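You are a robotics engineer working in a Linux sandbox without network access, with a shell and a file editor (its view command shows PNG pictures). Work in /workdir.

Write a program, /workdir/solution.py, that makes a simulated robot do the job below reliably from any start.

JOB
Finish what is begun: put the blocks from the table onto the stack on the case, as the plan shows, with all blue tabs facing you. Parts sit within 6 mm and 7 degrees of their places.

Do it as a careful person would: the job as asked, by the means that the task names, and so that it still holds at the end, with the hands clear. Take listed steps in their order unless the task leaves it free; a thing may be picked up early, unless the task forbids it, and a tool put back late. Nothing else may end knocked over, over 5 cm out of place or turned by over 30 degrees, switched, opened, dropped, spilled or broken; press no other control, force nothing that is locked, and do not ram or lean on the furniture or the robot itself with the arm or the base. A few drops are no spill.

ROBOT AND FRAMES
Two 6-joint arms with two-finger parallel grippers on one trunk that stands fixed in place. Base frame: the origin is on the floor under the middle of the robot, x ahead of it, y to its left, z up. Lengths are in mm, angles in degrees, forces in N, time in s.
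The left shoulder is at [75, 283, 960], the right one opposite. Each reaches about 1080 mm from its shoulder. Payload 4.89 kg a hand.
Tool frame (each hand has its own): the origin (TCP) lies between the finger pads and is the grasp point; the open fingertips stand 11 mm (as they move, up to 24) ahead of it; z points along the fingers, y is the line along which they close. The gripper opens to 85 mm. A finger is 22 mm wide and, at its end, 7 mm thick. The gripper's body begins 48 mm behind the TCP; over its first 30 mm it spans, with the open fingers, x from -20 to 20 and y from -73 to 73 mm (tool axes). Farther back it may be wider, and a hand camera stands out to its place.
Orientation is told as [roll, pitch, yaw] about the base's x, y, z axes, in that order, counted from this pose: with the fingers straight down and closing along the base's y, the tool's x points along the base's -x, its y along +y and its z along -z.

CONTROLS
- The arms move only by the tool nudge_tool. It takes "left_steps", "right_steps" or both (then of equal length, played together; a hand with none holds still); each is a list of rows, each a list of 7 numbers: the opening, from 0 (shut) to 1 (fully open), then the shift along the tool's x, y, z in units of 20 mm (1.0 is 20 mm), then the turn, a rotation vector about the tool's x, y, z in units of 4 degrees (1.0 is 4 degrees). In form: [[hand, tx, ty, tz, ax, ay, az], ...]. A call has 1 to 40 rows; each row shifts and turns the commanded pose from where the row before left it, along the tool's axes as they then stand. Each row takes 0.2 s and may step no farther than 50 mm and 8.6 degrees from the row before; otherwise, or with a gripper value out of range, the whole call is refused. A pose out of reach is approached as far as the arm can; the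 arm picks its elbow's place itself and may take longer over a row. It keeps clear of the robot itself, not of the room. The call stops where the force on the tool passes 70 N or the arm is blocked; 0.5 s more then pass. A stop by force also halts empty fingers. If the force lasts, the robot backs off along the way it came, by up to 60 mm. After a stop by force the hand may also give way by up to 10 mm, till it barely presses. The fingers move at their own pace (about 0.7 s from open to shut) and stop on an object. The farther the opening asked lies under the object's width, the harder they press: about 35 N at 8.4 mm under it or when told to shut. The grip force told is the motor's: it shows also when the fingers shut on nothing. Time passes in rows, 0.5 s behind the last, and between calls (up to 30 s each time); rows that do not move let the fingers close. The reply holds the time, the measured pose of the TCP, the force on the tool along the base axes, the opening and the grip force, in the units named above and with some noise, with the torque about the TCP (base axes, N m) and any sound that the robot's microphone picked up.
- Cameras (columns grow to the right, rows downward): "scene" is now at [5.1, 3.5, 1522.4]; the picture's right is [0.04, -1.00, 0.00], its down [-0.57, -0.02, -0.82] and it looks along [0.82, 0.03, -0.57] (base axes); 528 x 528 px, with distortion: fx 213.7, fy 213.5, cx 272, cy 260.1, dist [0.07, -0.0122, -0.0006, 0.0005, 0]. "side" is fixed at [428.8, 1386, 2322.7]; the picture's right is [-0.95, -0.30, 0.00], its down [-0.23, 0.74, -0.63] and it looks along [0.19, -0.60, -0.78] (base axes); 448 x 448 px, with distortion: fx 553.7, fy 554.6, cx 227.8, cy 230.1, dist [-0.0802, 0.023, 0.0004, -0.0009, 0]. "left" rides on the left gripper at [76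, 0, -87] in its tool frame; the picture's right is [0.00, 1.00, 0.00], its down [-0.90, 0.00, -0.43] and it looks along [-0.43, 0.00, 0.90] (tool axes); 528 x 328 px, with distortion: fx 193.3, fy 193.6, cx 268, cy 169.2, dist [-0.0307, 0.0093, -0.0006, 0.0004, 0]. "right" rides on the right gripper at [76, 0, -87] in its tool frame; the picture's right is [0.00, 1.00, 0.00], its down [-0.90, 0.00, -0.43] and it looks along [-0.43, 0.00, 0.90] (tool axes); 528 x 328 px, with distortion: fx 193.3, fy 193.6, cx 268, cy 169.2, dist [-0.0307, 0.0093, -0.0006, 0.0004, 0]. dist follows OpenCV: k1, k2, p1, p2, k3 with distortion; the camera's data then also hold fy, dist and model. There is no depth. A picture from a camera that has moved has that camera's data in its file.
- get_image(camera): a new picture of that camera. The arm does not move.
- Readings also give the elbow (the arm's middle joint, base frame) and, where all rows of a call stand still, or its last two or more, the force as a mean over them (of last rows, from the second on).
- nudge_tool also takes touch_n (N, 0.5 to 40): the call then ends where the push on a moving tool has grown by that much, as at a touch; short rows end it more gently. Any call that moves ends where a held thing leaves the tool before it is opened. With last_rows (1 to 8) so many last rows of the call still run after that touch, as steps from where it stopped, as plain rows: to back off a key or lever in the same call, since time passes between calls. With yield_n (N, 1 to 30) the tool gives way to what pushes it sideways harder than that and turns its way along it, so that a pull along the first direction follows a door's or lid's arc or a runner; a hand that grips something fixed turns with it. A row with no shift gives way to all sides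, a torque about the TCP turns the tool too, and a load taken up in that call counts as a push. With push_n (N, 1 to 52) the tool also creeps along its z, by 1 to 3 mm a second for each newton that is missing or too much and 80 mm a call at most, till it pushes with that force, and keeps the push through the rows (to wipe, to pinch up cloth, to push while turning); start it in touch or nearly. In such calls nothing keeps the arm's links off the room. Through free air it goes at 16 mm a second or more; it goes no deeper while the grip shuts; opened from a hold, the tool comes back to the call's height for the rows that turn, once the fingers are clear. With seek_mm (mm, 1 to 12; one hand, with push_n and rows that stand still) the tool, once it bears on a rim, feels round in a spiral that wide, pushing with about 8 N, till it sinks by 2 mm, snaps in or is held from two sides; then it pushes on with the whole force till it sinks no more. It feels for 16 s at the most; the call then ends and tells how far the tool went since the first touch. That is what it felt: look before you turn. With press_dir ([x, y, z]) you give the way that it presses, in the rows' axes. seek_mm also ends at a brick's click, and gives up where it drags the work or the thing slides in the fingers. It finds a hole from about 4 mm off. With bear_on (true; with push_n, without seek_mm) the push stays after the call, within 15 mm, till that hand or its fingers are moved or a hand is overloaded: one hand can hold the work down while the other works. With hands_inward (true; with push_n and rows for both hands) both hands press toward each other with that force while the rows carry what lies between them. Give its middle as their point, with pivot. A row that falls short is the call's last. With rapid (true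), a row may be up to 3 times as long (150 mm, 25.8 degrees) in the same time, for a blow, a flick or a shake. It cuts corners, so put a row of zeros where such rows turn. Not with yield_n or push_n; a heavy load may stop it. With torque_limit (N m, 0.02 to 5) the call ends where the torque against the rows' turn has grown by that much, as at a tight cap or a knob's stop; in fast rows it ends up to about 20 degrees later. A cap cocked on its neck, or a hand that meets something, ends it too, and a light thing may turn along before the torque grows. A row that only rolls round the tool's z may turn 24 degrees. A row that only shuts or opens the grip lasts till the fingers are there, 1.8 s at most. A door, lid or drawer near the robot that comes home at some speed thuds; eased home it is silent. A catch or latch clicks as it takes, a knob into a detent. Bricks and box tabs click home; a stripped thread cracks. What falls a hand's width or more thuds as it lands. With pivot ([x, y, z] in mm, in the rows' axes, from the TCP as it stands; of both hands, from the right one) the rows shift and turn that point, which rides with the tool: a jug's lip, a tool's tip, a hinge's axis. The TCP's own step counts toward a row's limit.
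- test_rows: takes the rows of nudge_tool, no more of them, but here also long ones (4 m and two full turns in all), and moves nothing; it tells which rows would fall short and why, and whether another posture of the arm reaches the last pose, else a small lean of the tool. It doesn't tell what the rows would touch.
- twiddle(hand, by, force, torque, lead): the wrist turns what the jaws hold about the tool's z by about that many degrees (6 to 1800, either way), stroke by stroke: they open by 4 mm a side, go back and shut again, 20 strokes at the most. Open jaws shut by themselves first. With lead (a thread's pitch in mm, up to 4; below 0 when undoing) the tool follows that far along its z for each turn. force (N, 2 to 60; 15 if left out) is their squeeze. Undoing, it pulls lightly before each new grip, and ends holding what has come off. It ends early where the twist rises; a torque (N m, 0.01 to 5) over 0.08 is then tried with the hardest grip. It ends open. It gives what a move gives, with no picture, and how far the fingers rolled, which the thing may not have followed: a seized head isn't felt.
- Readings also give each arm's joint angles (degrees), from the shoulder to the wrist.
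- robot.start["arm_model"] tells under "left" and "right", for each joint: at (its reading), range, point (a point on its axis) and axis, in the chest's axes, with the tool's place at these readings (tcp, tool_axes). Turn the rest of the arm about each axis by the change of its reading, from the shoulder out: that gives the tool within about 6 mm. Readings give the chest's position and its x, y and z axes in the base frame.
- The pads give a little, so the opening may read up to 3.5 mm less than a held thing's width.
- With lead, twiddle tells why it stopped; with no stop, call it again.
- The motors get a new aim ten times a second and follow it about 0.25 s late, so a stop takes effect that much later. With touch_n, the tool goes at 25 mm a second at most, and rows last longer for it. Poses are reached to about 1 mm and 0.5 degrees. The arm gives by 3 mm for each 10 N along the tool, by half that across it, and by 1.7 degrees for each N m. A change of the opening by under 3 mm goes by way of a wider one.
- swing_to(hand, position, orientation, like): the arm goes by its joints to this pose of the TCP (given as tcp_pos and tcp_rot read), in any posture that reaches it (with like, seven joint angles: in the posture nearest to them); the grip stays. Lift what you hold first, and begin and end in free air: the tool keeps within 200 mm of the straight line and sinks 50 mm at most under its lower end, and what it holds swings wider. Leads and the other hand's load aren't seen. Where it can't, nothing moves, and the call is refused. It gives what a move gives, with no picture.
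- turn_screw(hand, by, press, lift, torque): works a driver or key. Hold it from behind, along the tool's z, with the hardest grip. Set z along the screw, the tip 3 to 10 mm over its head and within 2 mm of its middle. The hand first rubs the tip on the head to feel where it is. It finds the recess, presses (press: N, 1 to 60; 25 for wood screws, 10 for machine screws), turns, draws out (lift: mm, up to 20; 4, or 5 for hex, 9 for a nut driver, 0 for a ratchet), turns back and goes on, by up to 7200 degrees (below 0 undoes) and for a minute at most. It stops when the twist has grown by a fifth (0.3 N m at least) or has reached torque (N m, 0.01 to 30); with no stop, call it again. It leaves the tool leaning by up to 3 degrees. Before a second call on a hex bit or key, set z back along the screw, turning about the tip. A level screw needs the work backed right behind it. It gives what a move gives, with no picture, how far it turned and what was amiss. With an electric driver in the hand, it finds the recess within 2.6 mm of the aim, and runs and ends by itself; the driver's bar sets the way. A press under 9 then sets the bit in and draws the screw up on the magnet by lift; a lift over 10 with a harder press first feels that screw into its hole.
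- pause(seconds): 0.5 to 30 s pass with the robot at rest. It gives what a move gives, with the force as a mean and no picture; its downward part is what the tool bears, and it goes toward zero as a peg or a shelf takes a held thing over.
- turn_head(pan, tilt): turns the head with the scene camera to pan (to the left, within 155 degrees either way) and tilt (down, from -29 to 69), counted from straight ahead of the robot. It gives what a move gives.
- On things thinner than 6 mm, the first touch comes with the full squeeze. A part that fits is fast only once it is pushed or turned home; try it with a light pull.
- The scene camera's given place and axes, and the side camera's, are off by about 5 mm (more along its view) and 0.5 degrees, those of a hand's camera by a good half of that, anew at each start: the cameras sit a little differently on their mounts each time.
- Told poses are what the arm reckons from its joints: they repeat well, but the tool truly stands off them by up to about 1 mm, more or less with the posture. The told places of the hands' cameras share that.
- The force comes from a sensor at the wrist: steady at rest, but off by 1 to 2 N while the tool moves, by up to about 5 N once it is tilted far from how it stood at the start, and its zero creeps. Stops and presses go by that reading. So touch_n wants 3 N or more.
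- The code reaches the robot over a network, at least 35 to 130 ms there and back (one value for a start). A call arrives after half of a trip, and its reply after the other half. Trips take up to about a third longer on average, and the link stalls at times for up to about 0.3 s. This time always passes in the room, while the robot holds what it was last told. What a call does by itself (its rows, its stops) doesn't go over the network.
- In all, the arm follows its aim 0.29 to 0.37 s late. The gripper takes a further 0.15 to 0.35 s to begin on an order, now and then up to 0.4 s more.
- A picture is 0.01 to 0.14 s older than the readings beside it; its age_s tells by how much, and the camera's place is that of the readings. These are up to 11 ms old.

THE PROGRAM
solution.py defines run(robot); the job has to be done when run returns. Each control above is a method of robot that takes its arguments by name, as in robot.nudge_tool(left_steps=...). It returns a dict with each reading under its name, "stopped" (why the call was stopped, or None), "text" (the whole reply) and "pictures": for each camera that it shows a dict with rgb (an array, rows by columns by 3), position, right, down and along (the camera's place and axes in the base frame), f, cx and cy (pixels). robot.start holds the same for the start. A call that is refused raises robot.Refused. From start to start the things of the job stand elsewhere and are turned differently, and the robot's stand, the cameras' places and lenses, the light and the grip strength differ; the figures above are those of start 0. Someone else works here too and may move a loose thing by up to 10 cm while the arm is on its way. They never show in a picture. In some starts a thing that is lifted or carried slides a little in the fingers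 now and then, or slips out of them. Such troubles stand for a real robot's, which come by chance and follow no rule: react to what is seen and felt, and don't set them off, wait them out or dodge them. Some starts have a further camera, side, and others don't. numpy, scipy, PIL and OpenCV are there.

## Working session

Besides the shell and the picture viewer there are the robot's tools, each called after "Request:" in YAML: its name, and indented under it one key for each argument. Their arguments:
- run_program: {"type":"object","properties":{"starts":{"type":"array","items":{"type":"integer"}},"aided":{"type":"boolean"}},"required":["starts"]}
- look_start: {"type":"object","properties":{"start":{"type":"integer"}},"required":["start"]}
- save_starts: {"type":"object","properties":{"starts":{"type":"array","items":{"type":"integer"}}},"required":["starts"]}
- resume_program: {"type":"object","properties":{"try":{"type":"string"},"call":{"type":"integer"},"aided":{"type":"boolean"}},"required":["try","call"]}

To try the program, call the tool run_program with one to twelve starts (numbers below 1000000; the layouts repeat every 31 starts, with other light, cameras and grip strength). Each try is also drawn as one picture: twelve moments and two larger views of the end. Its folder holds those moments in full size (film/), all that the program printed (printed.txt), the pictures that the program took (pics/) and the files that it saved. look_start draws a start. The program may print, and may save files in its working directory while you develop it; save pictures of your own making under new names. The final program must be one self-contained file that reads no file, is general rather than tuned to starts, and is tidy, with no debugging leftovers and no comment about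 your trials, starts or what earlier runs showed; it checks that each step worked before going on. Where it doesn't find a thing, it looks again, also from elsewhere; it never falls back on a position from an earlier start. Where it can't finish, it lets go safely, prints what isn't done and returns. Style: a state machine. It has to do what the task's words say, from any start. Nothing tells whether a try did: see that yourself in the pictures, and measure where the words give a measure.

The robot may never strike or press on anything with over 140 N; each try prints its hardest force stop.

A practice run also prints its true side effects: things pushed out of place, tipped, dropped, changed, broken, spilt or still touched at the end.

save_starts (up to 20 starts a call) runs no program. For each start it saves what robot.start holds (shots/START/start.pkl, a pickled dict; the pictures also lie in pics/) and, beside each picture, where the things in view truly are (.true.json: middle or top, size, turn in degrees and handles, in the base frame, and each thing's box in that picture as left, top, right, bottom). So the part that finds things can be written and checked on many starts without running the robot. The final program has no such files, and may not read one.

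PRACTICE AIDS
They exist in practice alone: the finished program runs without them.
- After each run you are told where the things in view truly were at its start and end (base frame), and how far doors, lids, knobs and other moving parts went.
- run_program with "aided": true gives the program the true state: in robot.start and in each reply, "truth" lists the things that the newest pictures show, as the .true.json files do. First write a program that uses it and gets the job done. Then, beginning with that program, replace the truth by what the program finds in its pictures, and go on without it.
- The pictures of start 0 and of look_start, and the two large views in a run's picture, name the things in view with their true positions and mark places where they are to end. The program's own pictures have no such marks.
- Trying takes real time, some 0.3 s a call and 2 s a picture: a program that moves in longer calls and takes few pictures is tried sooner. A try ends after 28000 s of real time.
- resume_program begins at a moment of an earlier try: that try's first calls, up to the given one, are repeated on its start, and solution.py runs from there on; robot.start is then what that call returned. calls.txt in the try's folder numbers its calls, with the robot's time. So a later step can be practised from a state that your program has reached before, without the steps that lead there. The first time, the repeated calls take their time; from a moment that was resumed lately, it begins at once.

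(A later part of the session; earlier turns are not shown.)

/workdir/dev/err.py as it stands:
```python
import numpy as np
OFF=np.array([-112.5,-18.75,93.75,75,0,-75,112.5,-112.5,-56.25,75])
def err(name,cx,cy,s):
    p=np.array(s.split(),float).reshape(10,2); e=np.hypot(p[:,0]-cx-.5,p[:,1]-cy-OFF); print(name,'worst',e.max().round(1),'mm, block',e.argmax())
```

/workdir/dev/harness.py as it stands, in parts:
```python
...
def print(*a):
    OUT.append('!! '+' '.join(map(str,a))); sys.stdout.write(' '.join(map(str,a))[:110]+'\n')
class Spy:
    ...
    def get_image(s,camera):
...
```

View /workdir/runs/015_start2029/film.png

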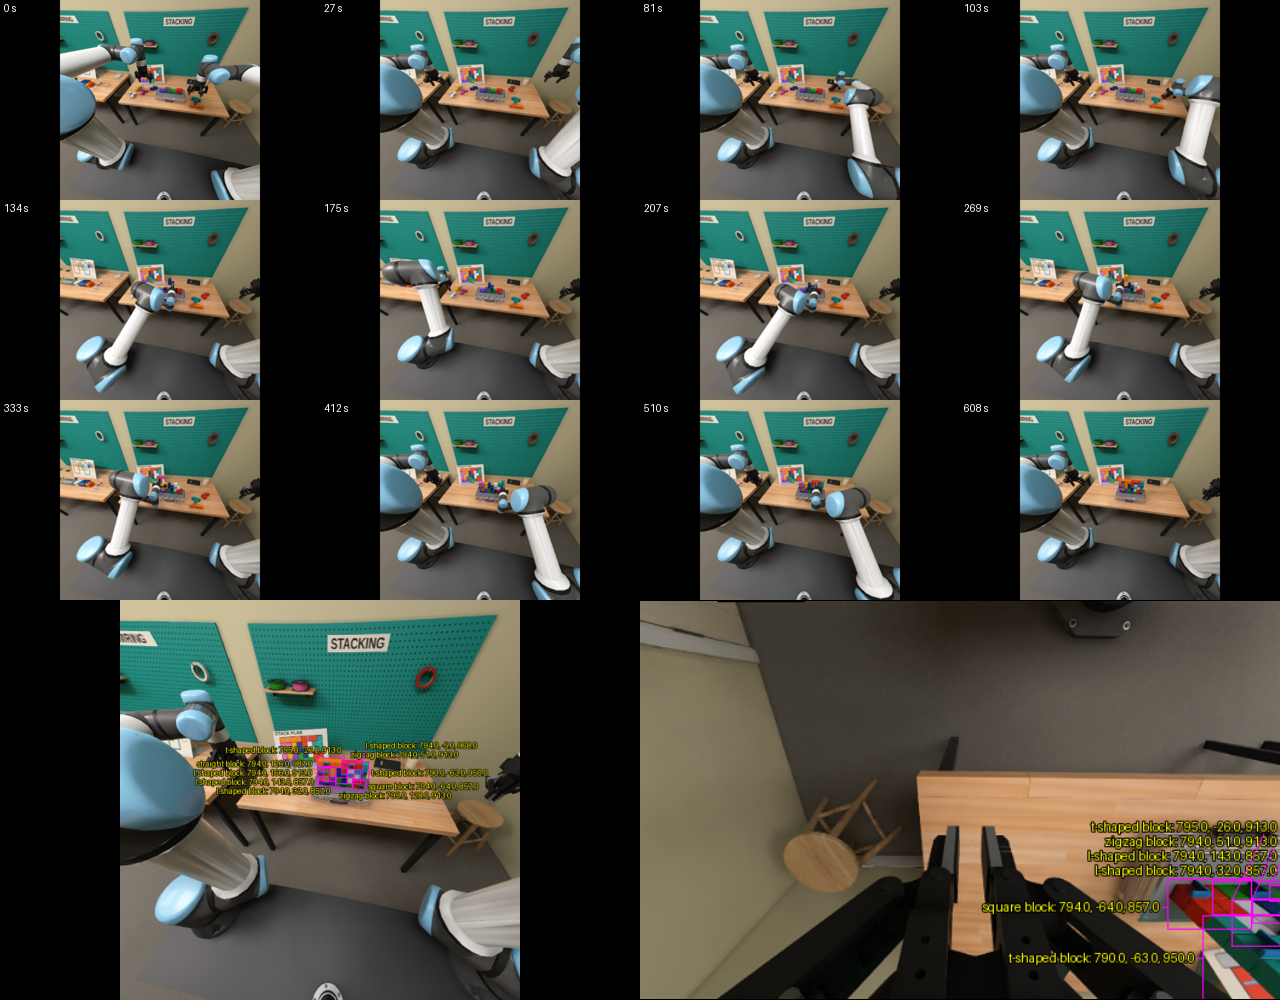

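Request:
run_program:
  starts: [310001,310002,310004,310005,310016,310017,310018,310019,310020,310021,310022,310023]

```text
start 310001: the program ran to its end; ended at 657 s after 401 calls; force stops 0; side effects: none; picture: runs/016_start310001/film.png
truly, at the start (base frame, mm): square block middle [793.0, -63.0, 857.0], turned -90.0 degrees; l-shaped block middle [794.0, 31.0, 857.0], turned -90.0 degrees; l-shaped block middle [794.0, 143.0, 857.0], turned -90.0 degrees; zigzag block middle [725.0, 307.0, 765.0], turned -83.0 degrees; zigzag block middle [932.0, 301.0, 765.0], turned -81.0 degrees; t-shaped block middle [746.0, 480.0, 765.0], turned 54.0 degrees; l-shaped block middle [933.0, 499.0, 765.0], turned -77.0 degrees; t-shaped block middle [813.0, -221.0, 765.0], turned 167.0 degrees; l-shaped block middle [991.0, -237.0, 765.0], turned -178.0 degrees; straight block middle [683.0, -350.0, 765.0], turned 50.0 degrees; small aluminium case middle [793.0, 50.0, 780.0], turned -90.0 degrees
truly, at the end (base frame, mm): square block middle [794.0, -63.0, 857.0], turned -90.0 degrees; l-shaped block middle [794.0, 32.0, 857.0], turned -90.0 degrees; l-shaped block middle [794.0, 144.0, 857.0], turned -90.0 degrees; zigzag block middle [793.0, 127.0, 913.0], turned -91.0 degrees; zigzag block middle [793.0, 51.0, 913.0], turned -89.0 degrees; t-shaped block middle [795.0, -26.0, 913.0], turned -89.0 degrees; l-shaped block middle [794.0, 164.0, 913.0], turned -91.0 degrees; t-shaped block middle [791.0, -64.0, 950.0], turned -90.0 degrees; l-shaped block middle [795.0, -6.0, 968.0], turned -90.0 degrees; straight block middle [794.0, 125.0, 987.0], turned -90.0 degrees
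The stack stands as the plan shows.

start 310002: the program ran to its end; ended at 601 s after 381 calls; force stops 0; side effects: none; picture: runs/016_start310002/film.png
truly, at the start (base frame, mm): square block middle [793.0, -313.0, 857.0], turned -90.0 degrees; l-shaped block middle [793.0, -219.0, 857.0], turned -90.0 degrees; l-shaped block middle [793.0, -106.0, 857.0], turned -90.0 degrees; zigzag block middle [885.0, 113.0, 765.0], turned 64.0 degrees; zigzag block middle [753.0, 318.0, 765.0], turned 27.0 degrees; t-shaped block middle [740.0, 164.0, 765.0], turned -168.0 degrees; l-shaped block middle [919.0, 281.0, 765.0], turned 117.0 degrees; t-shaped block middle [849.0, -548.0, 765.0], turned -120.0 degrees; l-shaped block middle [1037.0, -365.0, 765.0], turned 75.0 degrees; straight block middle [669.0, -538.0, 765.0], turned 87.0 degrees; small aluminium case middle [793.0, -200.0, 780.0], turned -90.0 degrees
truly, at the end (base frame, mm): square block middle [794.0, -314.0, 857.0], turned -90.0 degrees; l-shaped block middle [793.0, -218.0, 857.0], turned -90.0 degrees; l-shaped block middle [794.0, -106.0, 857.0], turned -90.0 degrees; zigzag block middle [793.0, -123.0, 913.0], turned -91.0 degrees; zigzag block middle [792.0, -198.0, 913.0], turned -90.0 degrees; t-shaped block middle [795.0, -277.0, 913.0], turned -90.0 degrees; l-shaped block middle [795.0, -85.0, 913.0], turned -90.0 degrees; t-shaped block middle [793.0, -314.0, 950.0], turned -91.0 degrees; l-shaped block middle [793.0, -256.0, 968.0], turned -89.0 degrees; straight block middle [793.0, -125.0, 987.0], turned -90.0 degrees
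The stack stands as the plan shows.

start 310004: the program ran to its end; ended at 561 s after 362 calls; force stops 0; side effects: none; picture: runs/016_start310004/film.png
truly, at the start (base frame, mm): square block middle [793.0, -213.0, 857.0], turned -90.0 degrees; l-shaped block middle [793.0, -119.0, 857.0], turned -90.0 degrees; l-shaped block middle [793.0, -7.0, 857.0], turned -90.0 degrees; zigzag block middle [702.0, 172.0, 765.0], turned -165.0 degrees; zigzag block middle [854.0, 190.0, 765.0], turned -48.0 degrees; t-shaped block middle [669.0, 336.0, 765.0], turned 172.0 degrees; l-shaped block middle [914.0, 410.0, 765.0], turned 165.0 degrees; t-shaped block middle [959.0, -372.0, 765.0], turned 178.0 degrees; l-shaped block middle [770.0, -465.0, 765.0], turned 52.0 degrees; straight block middle [642.0, -239.0, 765.0], turned 81.0 degrees; small aluminium case middle [793.0, -100.0, 780.0], turned -90.0 degrees
truly, at the end (base frame, mm): square block middle [794.0, -213.0, 857.0], turned -90.0 degrees; l-shaped block middle [793.0, -118.0, 857.0], turned -90.0 degrees; l-shaped block middle [794.0, -6.0, 857.0], turned -90.0 degrees; zigzag block middle [794.0, -23.0, 913.0], turned -90.0 degrees; zigzag block middle [793.0, -99.0, 913.0], turned -90.0 degrees; t-shaped block middle [793.0, -176.0, 913.0], turned -91.0 degrees; l-shaped block middle [794.0, 14.0, 913.0], turned -91.0 degrees; t-shaped block middle [793.0, -216.0, 950.0], turned -91.0 degrees; l-shaped block middle [795.0, -156.0, 968.0], turned -90.0 degrees; straight block middle [794.0, -25.0, 987.0], turned -90.0 degrees
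The stack stands as the plan shows.

start 310005: the program ran to its end; ended at 553 s after 352 calls; force stops 0; side effects: none; picture: runs/016_start310005/film.png
truly, at the start (base frame, mm): square block middle [793.0, -113.0, 857.0], turned -90.0 degrees; l-shaped block middle [793.0, -19.0, 857.0], turned -90.0 degrees; l-shaped block middle [794.0, 93.0, 857.0], turned -90.0 degrees; zigzag block middle [702.0, 316.0, 765.0], turned 86.0 degrees; zigzag block middle [899.0, 281.0, 765.0], turned -114.0 degrees; t-shaped block middle [747.0, 444.0, 765.0], turned -76.0 degrees; l-shaped block middle [884.0, 414.0, 765.0], turned -175.0 degrees; t-shaped block middle [800.0, -278.0, 765.0], turned 125.0 degrees; l-shaped block middle [940.0, -437.0, 765.0], turned -4.0 degrees; straight block middle [668.0, -309.0, 765.0], turned -79.0 degrees; small aluminium case middle [793.0, 0.0, 780.0], turned -90.0 degrees
truly, at the end (base frame, mm): square block middle [794.0, -113.0, 857.0], turned -90.0 degrees; l-shaped block middle [794.0, -18.0, 857.0], turned -90.0 degrees; l-shaped block middle [794.0, 94.0, 857.0], turned -90.0 degrees; zigzag block middle [795.0, 77.0, 913.0], turned -90.0 degrees; zigzag block middle [793.0, 1.0, 913.0], turned -90.0 degrees; t-shaped block middle [794.0, -75.0, 913.0], turned -90.0 degrees; l-shaped block middle [794.0, 115.0, 913.0], turned -90.0 degrees; t-shaped block middle [793.0, -113.0, 950.0], turned -90.0 degrees; l-shaped block middle [795.0, -56.0, 968.0], turned -90.0 degrees; straight block middle [795.0, 75.0, 987.0], turned -89.0 degrees
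The stack stands as the plan shows.

start 310016: the program ran to its end; ended at 597 s after 386 calls; force stops 0; side effects: none; picture: runs/016_start310016/film.png
truly, at the start (base frame, mm): square block middle [843.0, -163.0, 857.0], turned -90.0 degrees; l-shaped block middle [843.0, -69.0, 857.0], turned -90.0 degrees; l-shaped block middle [844.0, 43.0, 857.0], turned -90.0 degrees; zigzag block middle [732.0, 224.0, 765.0], turned 23.0 degrees; zigzag block middle [870.0, 254.0, 765.0], turned -91.0 degrees; t-shaped block middle [776.0, 429.0, 765.0], turned 162.0 degrees; l-shaped block middle [929.0, 449.0, 765.0], turned 127.0 degrees; t-shaped block middle [1071.0, -186.0, 765.0], turned -103.0 degrees; l-shaped block middle [903.0, -400.0, 765.0], turned 94.0 degrees; straight block middle [782.0, -417.0, 765.0], turned -61.0 degrees; small aluminium case middle [843.0, -50.0, 780.0], turned -90.0 degrees
truly, at the end (base frame, mm): square block middle [844.0, -164.0, 857.0], turned -90.0 degrees; l-shaped block middle [844.0, -69.0, 857.0], turned -90.0 degrees; l-shaped block middle [844.0, 43.0, 857.0], turned -90.0 degrees; zigzag block middle [844.0, 27.0, 913.0], turned -90.0 degrees; zigzag block middle [844.0, -50.0, 913.0], turned -90.0 degrees; t-shaped block middle [843.0, -127.0, 913.0], turned -90.0 degrees; l-shaped block middle [844.0, 64.0, 913.0], turned -90.0 degrees; t-shaped block middle [841.0, -164.0, 950.0], turned -90.0 degrees; l-shaped block middle [843.0, -107.0, 968.0], turned -90.0 degrees; straight block middle [847.0, 24.0, 987.0], turned -90.0 degrees
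The stack stands as the plan shows.

start 310017: the program ran to its end; ended at 616 s after 386 calls; force stops 0; side effects: none; picture: runs/016_start310017/film.png
truly, at the start (base frame, mm): square block middle [793.0, -163.0, 857.0], turned -90.0 degrees; l-shaped block middle [793.0, -69.0, 857.0], turned -90.0 degrees; l-shaped block middle [794.0, 43.0, 857.0], turned -90.0 degrees; zigzag block middle [712.0, 196.0, 765.0], turned -91.0 degrees; zigzag block middle [879.0, 236.0, 765.0], turned -25.0 degrees; t-shaped block middle [729.0, 380.0, 765.0], turned 4.0 degrees; l-shaped block middle [871.0, 409.0, 765.0], turned 111.0 degrees; t-shaped block middle [955.0, -331.0, 765.0], turned 13.0 degrees; l-shaped block middle [788.0, -400.0, 765.0], turned -19.0 degrees; straight block middle [639.0, -301.0, 765.0], turned -77.0 degrees
truly, at the end (base frame, mm): square block middle [793.0, -163.0, 857.0], turned -90.0 degrees; l-shaped block middle [794.0, -68.0, 857.0], turned -90.0 degrees; l-shaped block middle [794.0, 44.0, 857.0], turned -90.0 degrees; zigzag block middle [795.0, 28.0, 913.0], turned -91.0 degrees; zigzag block middle [792.0, -49.0, 913.0], turned -90.0 degrees; t-shaped block middle [794.0, -126.0, 913.0], turned -90.0 degrees; l-shaped block middle [795.0, 66.0, 913.0], turned -90.0 degrees; t-shaped block middle [792.0, -164.0, 950.0], turned -90.0 degrees; l-shaped block middle [793.0, -106.0, 968.0], turned -90.0 degrees; straight block middle [795.0, 25.0, 987.0], turned -90.0 degrees
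The stack stands as the plan shows.

start 310018: the program ran to its end; ended at 567 s after 387 calls; force stops 0; side effects: none; picture: runs/016_start310018/film.png
truly, at the start (base frame, mm): square block middle [793.0, -113.0, 857.0], turned -90.0 degrees; l-shaped block middle [793.0, -19.0, 857.0], turned -90.0 degrees; l-shaped block middle [794.0, 93.0, 857.0], turned -90.0 degrees; zigzag block middle [638.0, 116.0, 765.0], turned -178.0 degrees; zigzag block middle [898.0, 277.0, 765.0], turned -62.0 degrees; t-shaped block middle [715.0, 307.0, 765.0], turned 58.0 degrees; l-shaped block middle [928.0, 471.0, 765.0], turned -76.0 degrees; t-shaped block middle [742.0, -407.0, 765.0], turned 12.0 degrees; l-shaped block middle [908.0, -432.0, 765.0], turned -82.0 degrees; straight block middle [632.0, -250.0, 765.0], turned 77.0 degrees; small aluminium case middle [793.0, 0.0, 780.0], turned -90.0 degrees
truly, at the end (base frame, mm): square block middle [794.0, -113.0, 857.0], turned -90.0 degrees; l-shaped block middle [794.0, -18.0, 857.0], turned -90.0 degrees; l-shaped block middle [794.0, 93.0, 857.0], turned -90.0 degrees; zigzag block middle [793.0, 76.0, 913.0], turned -90.0 degrees; zigzag block middle [794.0, 0.0, 913.0], turned -89.0 degrees; t-shaped block middle [795.0, -76.0, 913.0], turned -90.0 degrees; l-shaped block middle [795.0, 115.0, 913.0], turned -90.0 degrees; t-shaped block middle [793.0, -114.0, 950.0], turned -90.0 degrees; l-shaped block middle [794.0, -56.0, 968.0], turned -90.0 degrees; straight block middle [794.0, 75.0, 987.0], turned -90.0 degrees
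The stack stands as the plan shows.

start 310019: the program ran to its end; ended at 642 s after 413 calls; force stops 0; side effects: none; picture: runs/016_start310019/film.png
truly, at the start (base frame, mm): square block middle [843.0, -163.0, 857.0], turned -90.0 degrees; l-shaped block middle [843.0, -69.0, 857.0], turned -90.0 degrees; l-shaped block middle [844.0, 43.0, 857.0], turned -90.0 degrees; zigzag block middle [763.0, 264.0, 765.0], turned 0.0 degrees; zigzag block middle [952.0, 242.0, 765.0], turned 141.0 degrees; t-shaped block middle [795.0, 405.0, 765.0], turned 96.0 degrees; l-shaped block middle [978.0, 396.0, 765.0], turned -20.0 degrees; t-shaped block middle [805.0, -353.0, 765.0], turned -29.0 degrees; l-shaped block middle [1029.0, -398.0, 765.0], turned -105.0 degrees; straight block middle [682.0, -374.0, 765.0], turned 90.0 degrees; small aluminium case middle [843.0, -50.0, 780.0], turned -90.0 degrees
truly, at the end (base frame, mm): square block middle [844.0, -163.0, 857.0], turned -90.0 degrees; l-shaped block middle [844.0, -68.0, 857.0], turned -90.0 degrees; l-shaped block middle [844.0, 44.0, 857.0], turned -90.0 degrees; zigzag block middle [843.0, 27.0, 913.0], turned -91.0 degrees; zigzag block middle [843.0, -48.0, 913.0], turned -90.0 degrees; t-shaped block middle [843.0, -125.0, 913.0], turned -90.0 degrees; l-shaped block middle [842.0, 65.0, 913.0], turned -91.0 degrees; t-shaped block middle [841.0, -163.0, 950.0], turned -90.0 degrees; l-shaped block middle [842.0, -106.0, 968.0], turned -91.0 degrees; straight block middle [845.0, 27.0, 987.0], turned -90.0 degrees
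The stack stands as the plan shows.

start 310020: the program ran to its end; ended at 618 s after 403 calls; force stops 0; side effects: none; picture: runs/016_start310020/film.png
truly, at the start (base frame, mm): square block middle [843.0, -63.0, 857.0], turned -90.0 degrees; l-shaped block middle [844.0, 31.0, 857.0], turned -90.0 degrees; l-shaped block middle [844.0, 143.0, 857.0], turned -90.0 degrees; zigzag block middle [740.0, 309.0, 765.0], turned -86.0 degrees; zigzag block middle [945.0, 312.0, 765.0], turned -109.0 degrees; t-shaped block middle [743.0, 450.0, 765.0], turned -106.0 degrees; l-shaped block middle [902.0, 491.0, 765.0], turned -119.0 degrees; t-shaped block middle [834.0, -281.0, 765.0], turned -89.0 degrees; l-shaped block middle [1041.0, -239.0, 765.0], turned -73.0 degrees; straight block middle [1001.0, -364.0, 765.0], turned 171.0 degrees
truly, at the end (base frame, mm): square block middle [844.0, -63.0, 857.0], turned -90.0 degrees; l-shaped block middle [843.0, 32.0, 857.0], turned -90.0 degrees; l-shaped block middle [844.0, 144.0, 857.0], turned -90.0 degrees; zigzag block middle [845.0, 128.0, 913.0], turned -90.0 degrees; zigzag block middle [843.0, 51.0, 913.0], turned -90.0 degrees; t-shaped block middle [843.0, -24.0, 913.0], turned -90.0 degrees; l-shaped block middle [845.0, 165.0, 913.0], turned -90.0 degrees; t-shaped block middle [841.0, -62.0, 950.0], turned -90.0 degrees; l-shaped block middle [843.0, -5.0, 968.0], turned -90.0 degrees; straight block middle [845.0, 127.0, 987.0], turned -90.0 degrees
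The stack stands as the plan shows.

start 310021: the program ran to its end; ended at 635 s after 397 calls; force stops 0; side effects: none; picture: runs/016_start310021/film.png
truly, at the start (base frame, mm): square block middle [793.0, -63.0, 857.0], turned -90.0 degrees; l-shaped block middle [794.0, 31.0, 857.0], turned -90.0 degrees; l-shaped block middle [794.0, 143.0, 857.0], turned -90.0 degrees; zigzag block middle [738.0, 324.0, 765.0], turned 37.0 degrees; zigzag block middle [899.0, 384.0, 765.0], turned -32.0 degrees; t-shaped block middle [680.0, 580.0, 765.0], turned 155.0 degrees; l-shaped block middle [914.0, 544.0, 765.0], turned 177.0 degrees; t-shaped block middle [821.0, -286.0, 765.0], turned -14.0 degrees; l-shaped block middle [1035.0, -247.0, 765.0], turned 130.0 degrees; straight block middle [649.0, -138.0, 765.0], turned -88.0 degrees; small aluminium case middle [793.0, 50.0, 780.0], turned -90.0 degrees
truly, at the end (base frame, mm): square block middle [794.0, -63.0, 857.0], turned -90.0 degrees; l-shaped block middle [794.0, 33.0, 857.0], turned -90.0 degrees; l-shaped block middle [794.0, 145.0, 857.0], turned -90.0 degrees; zigzag block middle [794.0, 128.0, 913.0], turned -91.0 degrees; zigzag block middle [792.0, 52.0, 913.0], turned -90.0 degrees; t-shaped block middle [795.0, -24.0, 913.0], turned -89.0 degrees; l-shaped block middle [795.0, 165.0, 913.0], turned -91.0 degrees; t-shaped block middle [793.0, -62.0, 950.0], turned -90.0 degrees; l-shaped block middle [793.0, -5.0, 968.0], turned -90.0 degrees; straight block middle [795.0, 126.0, 987.0], turned -90.0 degrees
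The stack stands as the plan shows.

start 310022: the program ran to its end; ended at 637 s after 424 calls; force stops 0; side effects: none; picture: runs/016_start310022/film.png
truly, at the start (base frame, mm): square block middle [793.0, -213.0, 857.0], turned -90.0 degrees; l-shaped block middle [793.0, -119.0, 857.0], turned -90.0 degrees; l-shaped block middle [793.0, -6.0, 857.0], turned -90.0 degrees; zigzag block middle [755.0, 182.0, 765.0], turned 111.0 degrees; zigzag block middle [940.0, 182.0, 765.0], turned 42.0 degrees; t-shaped block middle [739.0, 326.0, 765.0], turned 96.0 degrees; l-shaped block middle [933.0, 389.0, 765.0], turned -46.0 degrees; t-shaped block middle [872.0, -346.0, 765.0], turned -89.0 degrees; l-shaped block middle [769.0, -473.0, 765.0], turned -105.0 degrees; straight block middle [1032.0, -422.0, 765.0], turned -117.0 degrees; small aluminium case middle [793.0, -100.0, 780.0], turned -90.0 degrees
truly, at the end (base frame, mm): square block middle [794.0, -213.0, 857.0], turned -90.0 degrees; l-shaped block middle [794.0, -118.0, 857.0], turned -90.0 degrees; l-shaped block middle [794.0, -6.0, 857.0], turned -90.0 degrees; zigzag block middle [794.0, -23.0, 913.0], turned -90.0 degrees; zigzag block middle [794.0, -98.0, 913.0], turned -90.0 degrees; t-shaped block middle [794.0, -176.0, 913.0], turned -91.0 degrees; l-shaped block middle [795.0, 15.0, 913.0], turned -90.0 degrees; t-shaped block middle [792.0, -214.0, 950.0], turned -89.0 degrees; l-shaped block middle [792.0, -156.0, 968.0], turned -90.0 degrees; straight block middle [795.0, -25.0, 987.0], turned -90.0 degrees
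The stack stands as the plan shows.

start 310023: the program ran to its end; ended at 582 s after 372 calls; force stops 0; side effects: none; picture: runs/016_start310023/film.png
truly, at the start (base frame, mm): square block middle [793.0, -63.0, 857.0], turned -90.0 degrees; l-shaped block middle [794.0, 31.0, 857.0], turned -90.0 degrees; l-shaped block middle [794.0, 143.0, 857.0], turned -90.0 degrees; zigzag block middle [743.0, 350.0, 765.0], turned -93.0 degrees; zigzag block middle [879.0, 344.0, 765.0], turned -103.0 degrees; t-shaped block middle [720.0, 516.0, 765.0], turned -55.0 degrees; l-shaped block middle [889.0, 478.0, 765.0], turned -84.0 degrees; t-shaped block middle [1008.0, -178.0, 765.0], turned -108.0 degrees; l-shaped block middle [909.0, -347.0, 765.0], turned 124.0 degrees; straight block middle [691.0, -237.0, 765.0], turned 103.0 degrees; small aluminium case middle [793.0, 50.0, 780.0], turned -90.0 degrees
truly, at the end (base frame, mm): square block middle [794.0, -63.0, 857.0], turned -90.0 degrees; l-shaped block middle [794.0, 32.0, 857.0], turned -90.0 degrees; l-shaped block middle [794.0, 144.0, 857.0], turned -90.0 degrees; zigzag block middle [794.0, 126.0, 913.0], turned -90.0 degrees; zigzag block middle [793.0, 51.0, 913.0], turned -90.0 degrees; t-shaped block middle [794.0, -26.0, 913.0], turned -90.0 degrees; l-shaped block middle [795.0, 164.0, 913.0], turned -90.0 degrees; t-shaped block middle [793.0, -65.0, 950.0], turned -89.0 degrees; l-shaped block middle [794.0, -7.0, 968.0], turned -90.0 degrees; straight block middle [797.0, 124.0, 987.0], turned -92.0 degrees
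The stack stands as the plan shows.
```

```bash
cd /workdir; cat runs/016_*/printed.txt | sort | uniq -c; python - <<'E'
exec(open('/workdir/dev/err.py').read())
err(310001,793,50,'794 -63 794 32 794 144 793 127 793 51 795 -26 794 164 791 -64 795 -6 794 125')
err(310002,793,-200,'794 -314 793 -218 794 -106 793 -123 792 -198 795 -277 795 -85 793 -314 793 -256 793 -125')
err(310004,793,-100,'794 -213 793 -118 794 -6 794 -23 793 -99 793 -176 794 14 793 -216 795 -156 794 -25')
err(310005,793,0,'794 -113 794 -18 794 94 795 77 793 1 794 -75 794 115 793 -113 795 -56 795 75')
err(310016,843,-50,'844 -164 844 -69 844 43 844 27 844 -50 843 -127 844 64 841 -164 843 -107 847 24')
err(310017,793,-50,'793 -163 794 -68 794 44 795 28 792 -49 794 -126 795 66 792 -164 793 -106 795 25')
err(310018,793,0,'794 -113 794 -18 794 93 793 76 794 0 795 -76 795 115 793 -114 794 -56 794 75')
err(310019,843,-50,'844 -163 844 -68 844 44 843 27 843 -48 843 -125 842 65 841 -163 842 -106 845 27')
err(310020,843,50,'844 -63 843 32 844 144 845 128 843 51 843 -24 845 165 841 -62 843 -5 845 127')
err(310021,793,50,'794 -63 794 33 794 145 794 128 792 52 795 -24 795 165 793 -62 793 -5 795 126')
err(310022,793,-100,'794 -213 794 -118 794 -6 794 -23 794 -98 794 -176 795 15 792 -214 792 -156 795 -25')
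err(310023,793,50,'794 -63 794 32 794 144 794 126 793 51 794 -26 795 164 793 -65 794 -7 797 124')
E
```

```text
     12 The stack stands as the plan shows.
310001 worst 2.9 mm, block 7
310002 worst 2.9 mm, block 6
310004 worst 3.5 mm, block 7
310005 worst 2.5 mm, block 6
310016 worst 3.6 mm, block 9
310017 worst 3.8 mm, block 6
310018 worst 2.9 mm, block 6
310019 worst 2.9 mm, block 6
310020 worst 3.4 mm, block 3
310021 worst 3.0 mm, block 3
310022 worst 2.9 mm, block 6
310023 worst 3.6 mm, block 9
```

Request:
run_program:
  starts: [620024,620025,620026,620027,620028,620029,620030]

```text
start 620024: the program ran to its end; ended at 623 s after 375 calls; force stops 0; side effects: none; picture: runs/017_start620024/film.png
truly, at the start (base frame, mm): square block middle [793.0, -113.0, 857.0], turned -90.0 degrees; l-shaped block middle [793.0, -19.0, 857.0], turned -90.0 degrees; l-shaped block middle [794.0, 93.0, 857.0], turned -90.0 degrees; zigzag block middle [671.0, 247.0, 765.0], turned -87.0 degrees; zigzag block middle [880.0, 284.0, 765.0], turned -8.0 degrees; t-shaped block middle [720.0, 418.0, 765.0], turned -45.0 degrees; l-shaped block middle [869.0, 452.0, 765.0], turned 131.0 degrees; t-shaped block middle [732.0, -290.0, 765.0], turned 161.0 degrees; l-shaped block middle [911.0, -413.0, 765.0], turned -88.0 degrees; straight block middle [634.0, -187.0, 765.0], turned -91.0 degrees; small aluminium case middle [793.0, 0.0, 780.0], turned -90.0 degrees
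truly, at the end (base frame, mm): square block middle [793.0, -113.0, 857.0], turned -90.0 degrees; l-shaped block middle [794.0, -18.0, 857.0], turned -90.0 degrees; l-shaped block middle [794.0, 94.0, 857.0], turned -90.0 degrees; zigzag block middle [795.0, 78.0, 913.0], turned -90.0 degrees; zigzag block middle [792.0, 2.0, 913.0], turned -90.0 degrees; t-shaped block middle [794.0, -75.0, 913.0], turned -90.0 degrees; l-shaped block middle [795.0, 115.0, 913.0], turned -90.0 degrees; t-shaped block middle [792.0, -114.0, 950.0], turned -90.0 degrees; l-shaped block middle [793.0, -55.0, 968.0], turned -90.0 degrees; straight block middle [795.0, 76.0, 987.0], turned -89.0 degrees
The stack stands as the plan shows.

start 620025: the program ran to its end; ended at 629 s after 404 calls; force stops 0; side effects: none; picture: runs/017_start620025/film.png
truly, at the start (base frame, mm): square block middle [793.0, -113.0, 857.0], turned -90.0 degrees; l-shaped block middle [793.0, -19.0, 857.0], turned -90.0 degrees; l-shaped block middle [794.0, 93.0, 857.0], turned -90.0 degrees; zigzag block middle [733.0, 335.0, 765.0], turned -86.0 degrees; zigzag block middle [885.0, 326.0, 765.0], turned 57.0 degrees; t-shaped block middle [703.0, 482.0, 765.0], turned 174.0 degrees; l-shaped block middle [839.0, 509.0, 765.0], turned 138.0 degrees; t-shaped block middle [869.0, -281.0, 765.0], turned -146.0 degrees; l-shaped block middle [968.0, -465.0, 765.0], turned -120.0 degrees; straight block middle [769.0, -366.0, 765.0], turned -92.0 degrees; small aluminium case middle [793.0, 0.0, 780.0], turned -90.0 degrees
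truly, at the end (base frame, mm): square block middle [794.0, -113.0, 857.0], turned -90.0 degrees; l-shaped block middle [794.0, -18.0, 857.0], turned -90.0 degrees; l-shaped block middle [794.0, 94.0, 857.0], turned -90.0 degrees; zigzag block middle [794.0, 76.0, 913.0], turned -90.0 degrees; zigzag block middle [793.0, 1.0, 913.0], turned -90.0 degrees; t-shaped block middle [794.0, -75.0, 913.0], turned -90.0 degrees; l-shaped block middle [794.0, 115.0, 913.0], turned -90.0 degrees; t-shaped block middle [791.0, -114.0, 950.0], turned -90.0 degrees; l-shaped block middle [792.0, -57.0, 968.0], turned -91.0 degrees; straight block middle [796.0, 75.0, 987.0], turned -90.0 degrees
The stack stands as the plan shows.

start 620026: the program ran to its end; ended at 630 s after 406 calls; force stops 0; side effects: none; picture: runs/017_start620026/film.png
truly, at the start (base frame, mm): square block middle [843.0, -163.0, 857.0], turned -90.0 degrees; l-shaped block middle [843.0, -69.0, 857.0], turned -90.0 degrees; l-shaped block middle [844.0, 43.0, 857.0], turned -90.0 degrees; zigzag block middle [761.0, 247.0, 765.0], turned -90.0 degrees; zigzag block middle [883.0, 239.0, 765.0], turned 7.0 degrees; t-shaped block middle [757.0, 382.0, 765.0], turned -125.0 degrees; l-shaped block middle [924.0, 423.0, 765.0], turned -89.0 degrees; t-shaped block middle [1083.0, -192.0, 765.0], turned 141.0 degrees; l-shaped block middle [946.0, -384.0, 765.0], turned 123.0 degrees; straight block middle [781.0, -428.0, 765.0], turned 68.0 degrees
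truly, at the end (base frame, mm): square block middle [844.0, -163.0, 857.0], turned -90.0 degrees; l-shaped block middle [844.0, -68.0, 857.0], turned -89.0 degrees; l-shaped block middle [844.0, 44.0, 857.0], turned -90.0 degrees; zigzag block middle [844.0, 28.0, 913.0], turned -90.0 degrees; zigzag block middle [843.0, -48.0, 913.0], turned -89.0 degrees; t-shaped block middle [845.0, -124.0, 913.0], turned -89.0 degrees; l-shaped block middle [844.0, 65.0, 913.0], turned -90.0 degrees; t-shaped block middle [843.0, -163.0, 950.0], turned -89.0 degrees; l-shaped block middle [843.0, -105.0, 968.0], turned -89.0 degrees; straight block middle [845.0, 27.0, 987.0], turned -89.0 degrees
The stack stands as the plan shows.

start 620027: the program ran to its end; ended at 635 s after 395 calls; force stops 0; side effects: none; picture: runs/017_start620027/film.png
truly, at the start (base frame, mm): square block middle [843.0, -63.0, 857.0], turned -90.0 degrees; l-shaped block middle [844.0, 31.0, 857.0], turned -90.0 degrees; l-shaped block middle [844.0, 143.0, 857.0], turned -90.0 degrees; zigzag block middle [688.0, 320.0, 765.0], turned -129.0 degrees; zigzag block middle [845.0, 333.0, 765.0], turned 109.0 degrees; t-shaped block middle [719.0, 531.0, 765.0], turned 13.0 degrees; l-shaped block middle [896.0, 523.0, 765.0], turned 94.0 degrees; t-shaped block middle [805.0, -314.0, 765.0], turned -10.0 degrees; l-shaped block middle [988.0, -242.0, 765.0], turned -52.0 degrees; straight block middle [710.0, -257.0, 765.0], turned -86.0 degrees
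truly, at the end (base frame, mm): square block middle [844.0, -64.0, 857.0], turned -91.0 degrees; l-shaped block middle [844.0, 31.0, 857.0], turned -90.0 degrees; l-shaped block middle [844.0, 143.0, 857.0], turned -90.0 degrees; zigzag block middle [844.0, 126.0, 913.0], turned -90.0 degrees; zigzag block middle [843.0, 51.0, 913.0], turned -90.0 degrees; t-shaped block middle [844.0, -27.0, 913.0], turned -91.0 degrees; l-shaped block middle [845.0, 165.0, 913.0], turned -90.0 degrees; t-shaped block middle [842.0, -64.0, 950.0], turned -90.0 degrees; l-shaped block middle [843.0, -6.0, 968.0], turned -90.0 degrees; straight block middle [845.0, 125.0, 987.0], turned -90.0 degrees
The stack stands as the plan shows.

start 620028: the program ran to its end; ended at 583 s after 380 calls; force stops 0; side effects: none; picture: runs/017_start620028/film.png
truly, at the start (base frame, mm): square block middle [793.0, -113.0, 857.0], turned -90.0 degrees; l-shaped block middle [793.0, -19.0, 857.0], turned -90.0 degrees; l-shaped block middle [794.0, 93.0, 857.0], turned -90.0 degrees; zigzag block middle [668.0, 276.0, 765.0], turned -85.0 degrees; zigzag block middle [910.0, 285.0, 765.0], turned -77.0 degrees; t-shaped block middle [731.0, 403.0, 765.0], turned 18.0 degrees; l-shaped block middle [905.0, 467.0, 765.0], turned 177.0 degrees; t-shaped block middle [911.0, -299.0, 765.0], turned -77.0 degrees; l-shaped block middle [936.0, -441.0, 765.0], turned -110.0 degrees; straight block middle [767.0, -297.0, 765.0], turned 121.0 degrees; small aluminium case middle [793.0, 0.0, 780.0], turned -90.0 degrees
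truly, at the end (base frame, mm): square block middle [794.0, -113.0, 857.0], turned -90.0 degrees; l-shaped block middle [794.0, -18.0, 857.0], turned -90.0 degrees; l-shaped block middle [794.0, 94.0, 857.0], turned -90.0 degrees; zigzag block middle [793.0, 77.0, 913.0], turned -90.0 degrees; zigzag block middle [794.0, 1.0, 913.0], turned -90.0 degrees; t-shaped block middle [793.0, -76.0, 913.0], turned -90.0 degrees; l-shaped block middle [793.0, 115.0, 913.0], turned -90.0 degrees; t-shaped block middle [792.0, -114.0, 950.0], turned -89.0 degrees; l-shaped block middle [795.0, -56.0, 968.0], turned -89.0 degrees; straight block middle [794.0, 75.0, 987.0], turned -90.0 degrees
The stack stands as the plan shows.

start 620029: the program ran to its end; ended at 623 s after 407 calls; force stops 0; side effects: none; picture: runs/017_start620029/film.png
truly, at the start (base frame, mm): square block middle [843.0, -163.0, 857.0], turned -90.0 degrees; l-shaped block middle [843.0, -69.0, 857.0], turned -90.0 degrees; l-shaped block middle [844.0, 43.0, 857.0], turned -90.0 degrees; zigzag block middle [781.0, 265.0, 765.0], turned -85.0 degrees; zigzag block middle [944.0, 218.0, 765.0], turned -108.0 degrees; t-shaped block middle [739.0, 411.0, 765.0], turned 125.0 degrees; l-shaped block middle [872.0, 494.0, 765.0], turned 177.0 degrees; t-shaped block middle [1034.0, -498.0, 765.0], turned -68.0 degrees; l-shaped block middle [791.0, -519.0, 765.0], turned -17.0 degrees; straight block middle [941.0, -308.0, 765.0], turned 151.0 degrees; small aluminium case middle [843.0, -50.0, 780.0], turned -90.0 degrees
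truly, at the end (base frame, mm): square block middle [843.0, -164.0, 857.0], turned -90.0 degrees; l-shaped block middle [844.0, -69.0, 857.0], turned -90.0 degrees; l-shaped block middle [844.0, 43.0, 857.0], turned -90.0 degrees; zigzag block middle [844.0, 27.0, 913.0], turned -91.0 degrees; zigzag block middle [843.0, -50.0, 913.0], turned -89.0 degrees; t-shaped block middle [843.0, -127.0, 913.0], turned -90.0 degrees; l-shaped block middle [845.0, 64.0, 913.0], turned -91.0 degrees; t-shaped block middle [843.0, -165.0, 950.0], turned -90.0 degrees; l-shaped block middle [843.0, -107.0, 968.0], turned -90.0 degrees; straight block middle [844.0, 24.0, 987.0], turned -90.0 degrees
The stack stands as the plan shows.

start 620030: the program ran to its end; ended at 784 s after 497 calls; force stops 0; side effects: none; picture: runs/017_start620030/film.png
truly, at the start (base frame, mm): square block middle [793.0, -213.0, 857.0], turned -90.0 degrees; l-shaped block middle [793.0, -119.0, 857.0], turned -90.0 degrees; l-shaped block middle [793.0, -7.0, 857.0], turned -90.0 degrees; zigzag block middle [798.0, 165.0, 765.0], turned -81.0 degrees; zigzag block middle [930.0, 191.0, 765.0], turned 169.0 degrees; t-shaped block middle [711.0, 287.0, 765.0], turned -95.0 degrees; l-shaped block middle [922.0, 397.0, 765.0], turned 78.0 degrees; t-shaped block middle [705.0, -424.0, 765.0], turned 61.0 degrees; l-shaped block middle [853.0, -412.0, 765.0], turned 85.0 degrees; straight block middle [637.0, -246.0, 765.0], turned -93.0 degrees; small aluminium case middle [793.0, -100.0, 780.0], turned -90.0 degrees
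truly, at the end (base frame, mm): square block middle [794.0, -215.0, 857.0], turned -91.0 degrees; l-shaped block middle [794.0, -119.0, 857.0], turned -90.0 degrees; l-shaped block middle [794.0, -7.0, 857.0], turned -90.0 degrees; zigzag block middle [794.0, -25.0, 913.0], turned -90.0 degrees; zigzag block middle [794.0, -100.0, 913.0], turned -90.0 degrees; t-shaped block middle [793.0, -177.0, 913.0], turned -91.0 degrees; l-shaped block middle [793.0, 15.0, 913.0], turned -90.0 degrees; t-shaped block middle [791.0, -217.0, 950.0], turned -90.0 degrees; l-shaped block middle [793.0, -157.0, 968.0], turned -90.0 degrees; straight block middle [793.0, -26.0, 987.0], turned -90.0 degrees
lower: the white block of column 6, row 3 is no longer held
the white block of column 6, row 3 has slipped out of the fingers
The stack stands as the plan shows.
```

```bash
cd /workdir; python - <<'E'
exec(open('/workdir/dev/err.py').read())
err(620024,793,0,'793 -113 794 -18 794 94 795 78 792 2 794 -75 795 115 792 -114 793 -55 795 76')
err(620025,793,0,'794 -113 794 -18 794 94 794 76 793 1 794 -75 794 115 791 -114 792 -57 796 75')
err(620026,843,-50,'844 -163 844 -68 844 44 844 28 843 -48 845 -124 844 65 843 -163 843 -105 845 27')
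err(620027,843,50,'844 -64 844 31 844 143 844 126 843 51 844 -27 845 165 842 -64 843 -6 845 125')
err(620028,793,0,'794 -113 794 -18 794 94 793 77 794 1 793 -76 793 115 792 -114 795 -56 794 75')
err(620029,843,-50,'843 -164 844 -69 844 43 844 27 843 -50 843 -127 845 64 843 -165 843 -107 844 24')
err(620030,793,-100,'794 -215 794 -119 794 -7 794 -25 794 -100 793 -177 793 15 791 -217 793 -157 793 -26')
E
ls runs/017_start620030/pics | grep png | tr '\n' ' '; ls runs/017_start620030/film | tr '\n' ' '; sed -n 78,112p runs/017_start620030/calls.txt | tr '\n' ';'
```

```text
620024 worst 3.4 mm, block 3
620025 worst 2.9 mm, block 7
620026 worst 3.0 mm, block 3
620027 worst 2.9 mm, block 6
620028 worst 2.5 mm, block 6
620029 worst 2.5 mm, block 7
620030 worst 5.1 mm, block 7
000_left.png 000_right.png 000_scene.png 000_side.png 005_left.png 008_left.png 012_left.png 015_left.png 019_left.png 024_right.png 027_right.png 031_right.png 034_right.png 038_right.png 044_left.png 053_left.png 059_left.png 068_left.png 097_left.png 101_left.png 110_left.png 115_left.png 128_left.png 131_left.png 134_left.png 138_left.png 141_left.png 146_right.png 149_right.png 152_right.png 155_right.png 159_right.png 163_right.png 171_right.png 176_right.png 184_right.png 188_right.png 196_right.png 201_right.png 209_right.png 213_right.png 221_right.png 227_right.png 234_right.png 240_right.png 260_right.png 264_left.png 273_left.png 277_left.png 284_left.png 292_left.png 315_left.png 318_left.png 327_left.png 331_left.png 339_left.png 346_left.png 375_left.png 379_right.png 388_right.png 392_right.png 399_right.png 425_right.png 428_right.png 437_right.png 441_right.png 448_right.png 477_right.png 481_right.png 489_right.png 493_right.png 500_right.png 532_right.png 535_right.png 538_right.png 541_right.png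 00_0s.png 01_27s.png 02_87s.png 03_110s.png 04_137s.png 05_175s.png 06_256s.png 07_330s.png 08_413s.png 09_508s.png 10_661s.png 11_784s.png 78 137.0 s nudge_tool;79 137.9 s nudge_tool;80 138.0 s get_image;81 145.6 s nudge_tool;82 146.5 s nudge_tool;83 146.6 s get_image;84 148.2 s nudge_tool;85 150.8 s nudge_tool;86 152.7 s nudge_tool;87 153.8 s nudge_tool;88 155.7 s nudge_tool;89 156.8 s nudge_tool;90 157.7 s nudge_tool;91 157.7 s get_image;92 165.9 s nudge_tool;93 167.0 s nudge_tool;94 167.9 s nudge_tool;95 168.0 s get_image;96 170.0 s nudge_tool;97 170.9 s nudge_tool;98 171.8 s nudge_tool;99 175.4 s nudge_tool;100 176.2 s nudge_tool;101 177.3 s nudge_tool;102 179.2 s nudge_tool;103 180.9 s nudge_tool;104 186.5 s nudge_tool;105 187.3 s nudge_tool;106 187.4 s get_image;107 189.7 s nudge_tool;108 190.6 s nudge_tool;109 190.7 s get_image;110 193.5 s nudge_tool;111 194.4 s nudge_tool;112 194.5 s get_image;
```

View /workdir/runs/017_start620030/film.png

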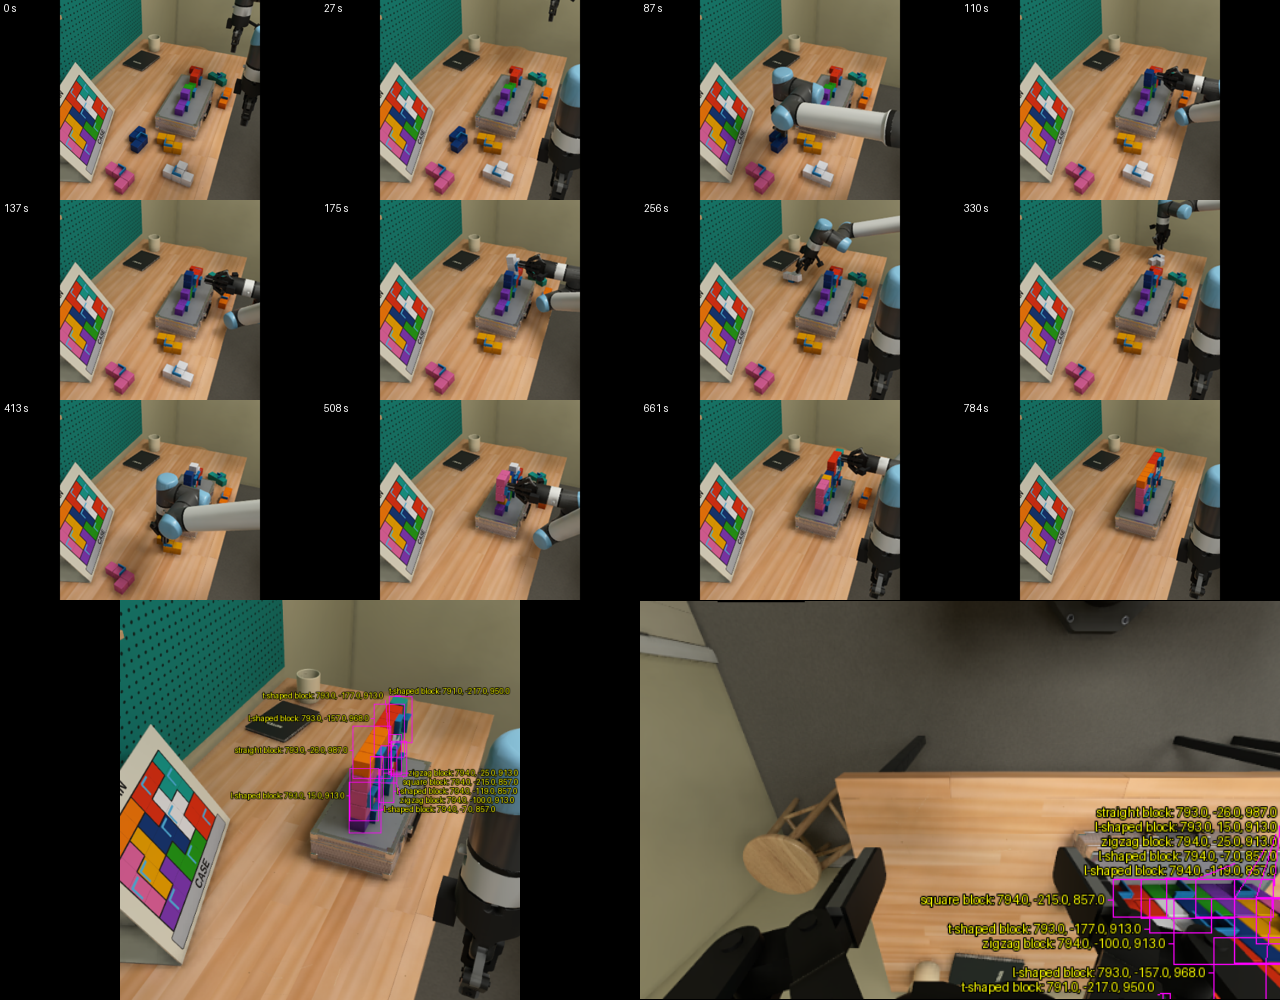

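```bash
cd /workdir; python -c "
import cv2,numpy as np
ims=[cv2.imread(f'runs/017_start620030/pics/{n}_left.png') for n in ('110','115')]
cv2.imwrite('view/a.png',np.hstack([cv2.resize(i[60:328,110:420],None,fx=2,fy=2,interpolation=cv2.INTER_CUBIC) for i in ims]))"
cat > solution.py <<'E'
def run(robot):
    s=robot.start
    print(s['t'],s['stopped'],[s['left_'+k] for k in ('tcp_pos','tcp_rot','contact_force','torque','opening','gripper_force')],[l for l in s['text'].split('\n') if 'heard' in l])
    r=robot.get_image(camera='left')
    print([(t['name'],t['centre'],t['yaw'],t.get('tilt')) for t in r['truth'] if t['name'].startswith('t-')][:1])
E
```

```text
(no output)
```

View /workdir/view/a.png

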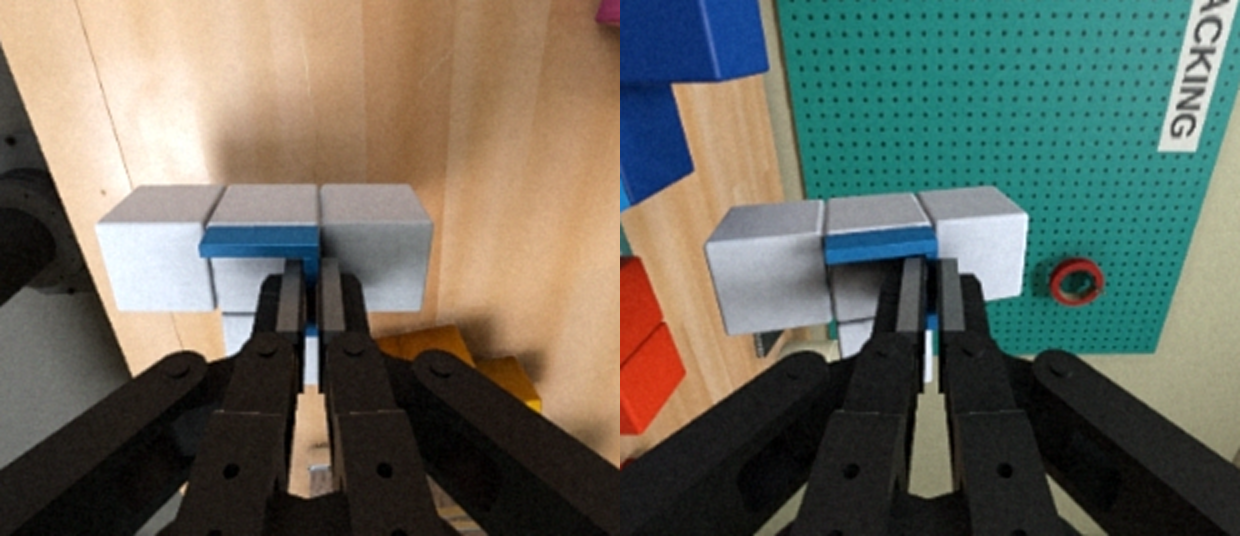

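Request:
resume_program:
  try: "017_start620030"
  call: 98
  aided: true

```text
start 620030: the program ran to its end; ended at 172 s after 1 calls; force stops 0; side effects: wall white t is still touched; wall white t does not stay where it was left; picture: runs/018_start620030/film.png
truly, at the start (base frame, mm): square block middle [793.0, -213.0, 857.0], turned -90.0 degrees; l-shaped block middle [793.0, -119.0, 857.0], turned -90.0 degrees; l-shaped block middle [793.0, -7.0, 857.0], turned -90.0 degrees; zigzag block middle [798.0, 165.0, 765.0], turned -81.0 degrees; zigzag block middle [930.0, 191.0, 765.0], turned 169.0 degrees; t-shaped block middle [711.0, 287.0, 765.0], turned -95.0 degrees; l-shaped block middle [922.0, 397.0, 765.0], turned 78.0 degrees; t-shaped block middle [705.0, -424.0, 765.0], turned 61.0 degrees; l-shaped block middle [853.0, -412.0, 765.0], turned 85.0 degrees; straight block middle [637.0, -246.0, 765.0], turned -93.0 degrees; small aluminium case middle [793.0, -100.0, 780.0], turned -90.0 degrees
truly, at the end (base frame, mm): square block middle [793.0, -213.0, 857.0], turned -90.0 degrees; l-shaped block middle [794.0, -119.0, 857.0], turned -90.0 degrees; l-shaped block middle [793.0, -7.0, 857.0], turned -90.0 degrees; zigzag block middle [798.0, 165.0, 765.0], turned -81.0 degrees; zigzag block middle [794.0, -100.0, 913.0], turned -90.0 degrees; t-shaped block middle [800.0, -185.0, 989.0], turned -94.0 degrees; l-shaped block middle [922.0, 397.0, 765.0], turned 78.0 degrees; t-shaped block middle [705.0, -424.0, 765.0], turned 61.0 degrees; l-shaped block middle [853.0, -412.0, 765.0], turned 85.0 degrees; straight block middle [637.0, -246.0, 765.0], turned -93.0 degrees; small aluminium case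 middle [793.0, -100.0, 780.0], turned -90.0 degrees
171.8 None [[759.3, -164.1, 1011.1], [89.8, 0.1, -90.5], [1.2, 1.8, 0.5], [-0.08, 0.15, -0.18], 4.8, 37.3] []
[('t-shaped block', [800.0, -185.0, 989.0], -94.0, 76)]
```

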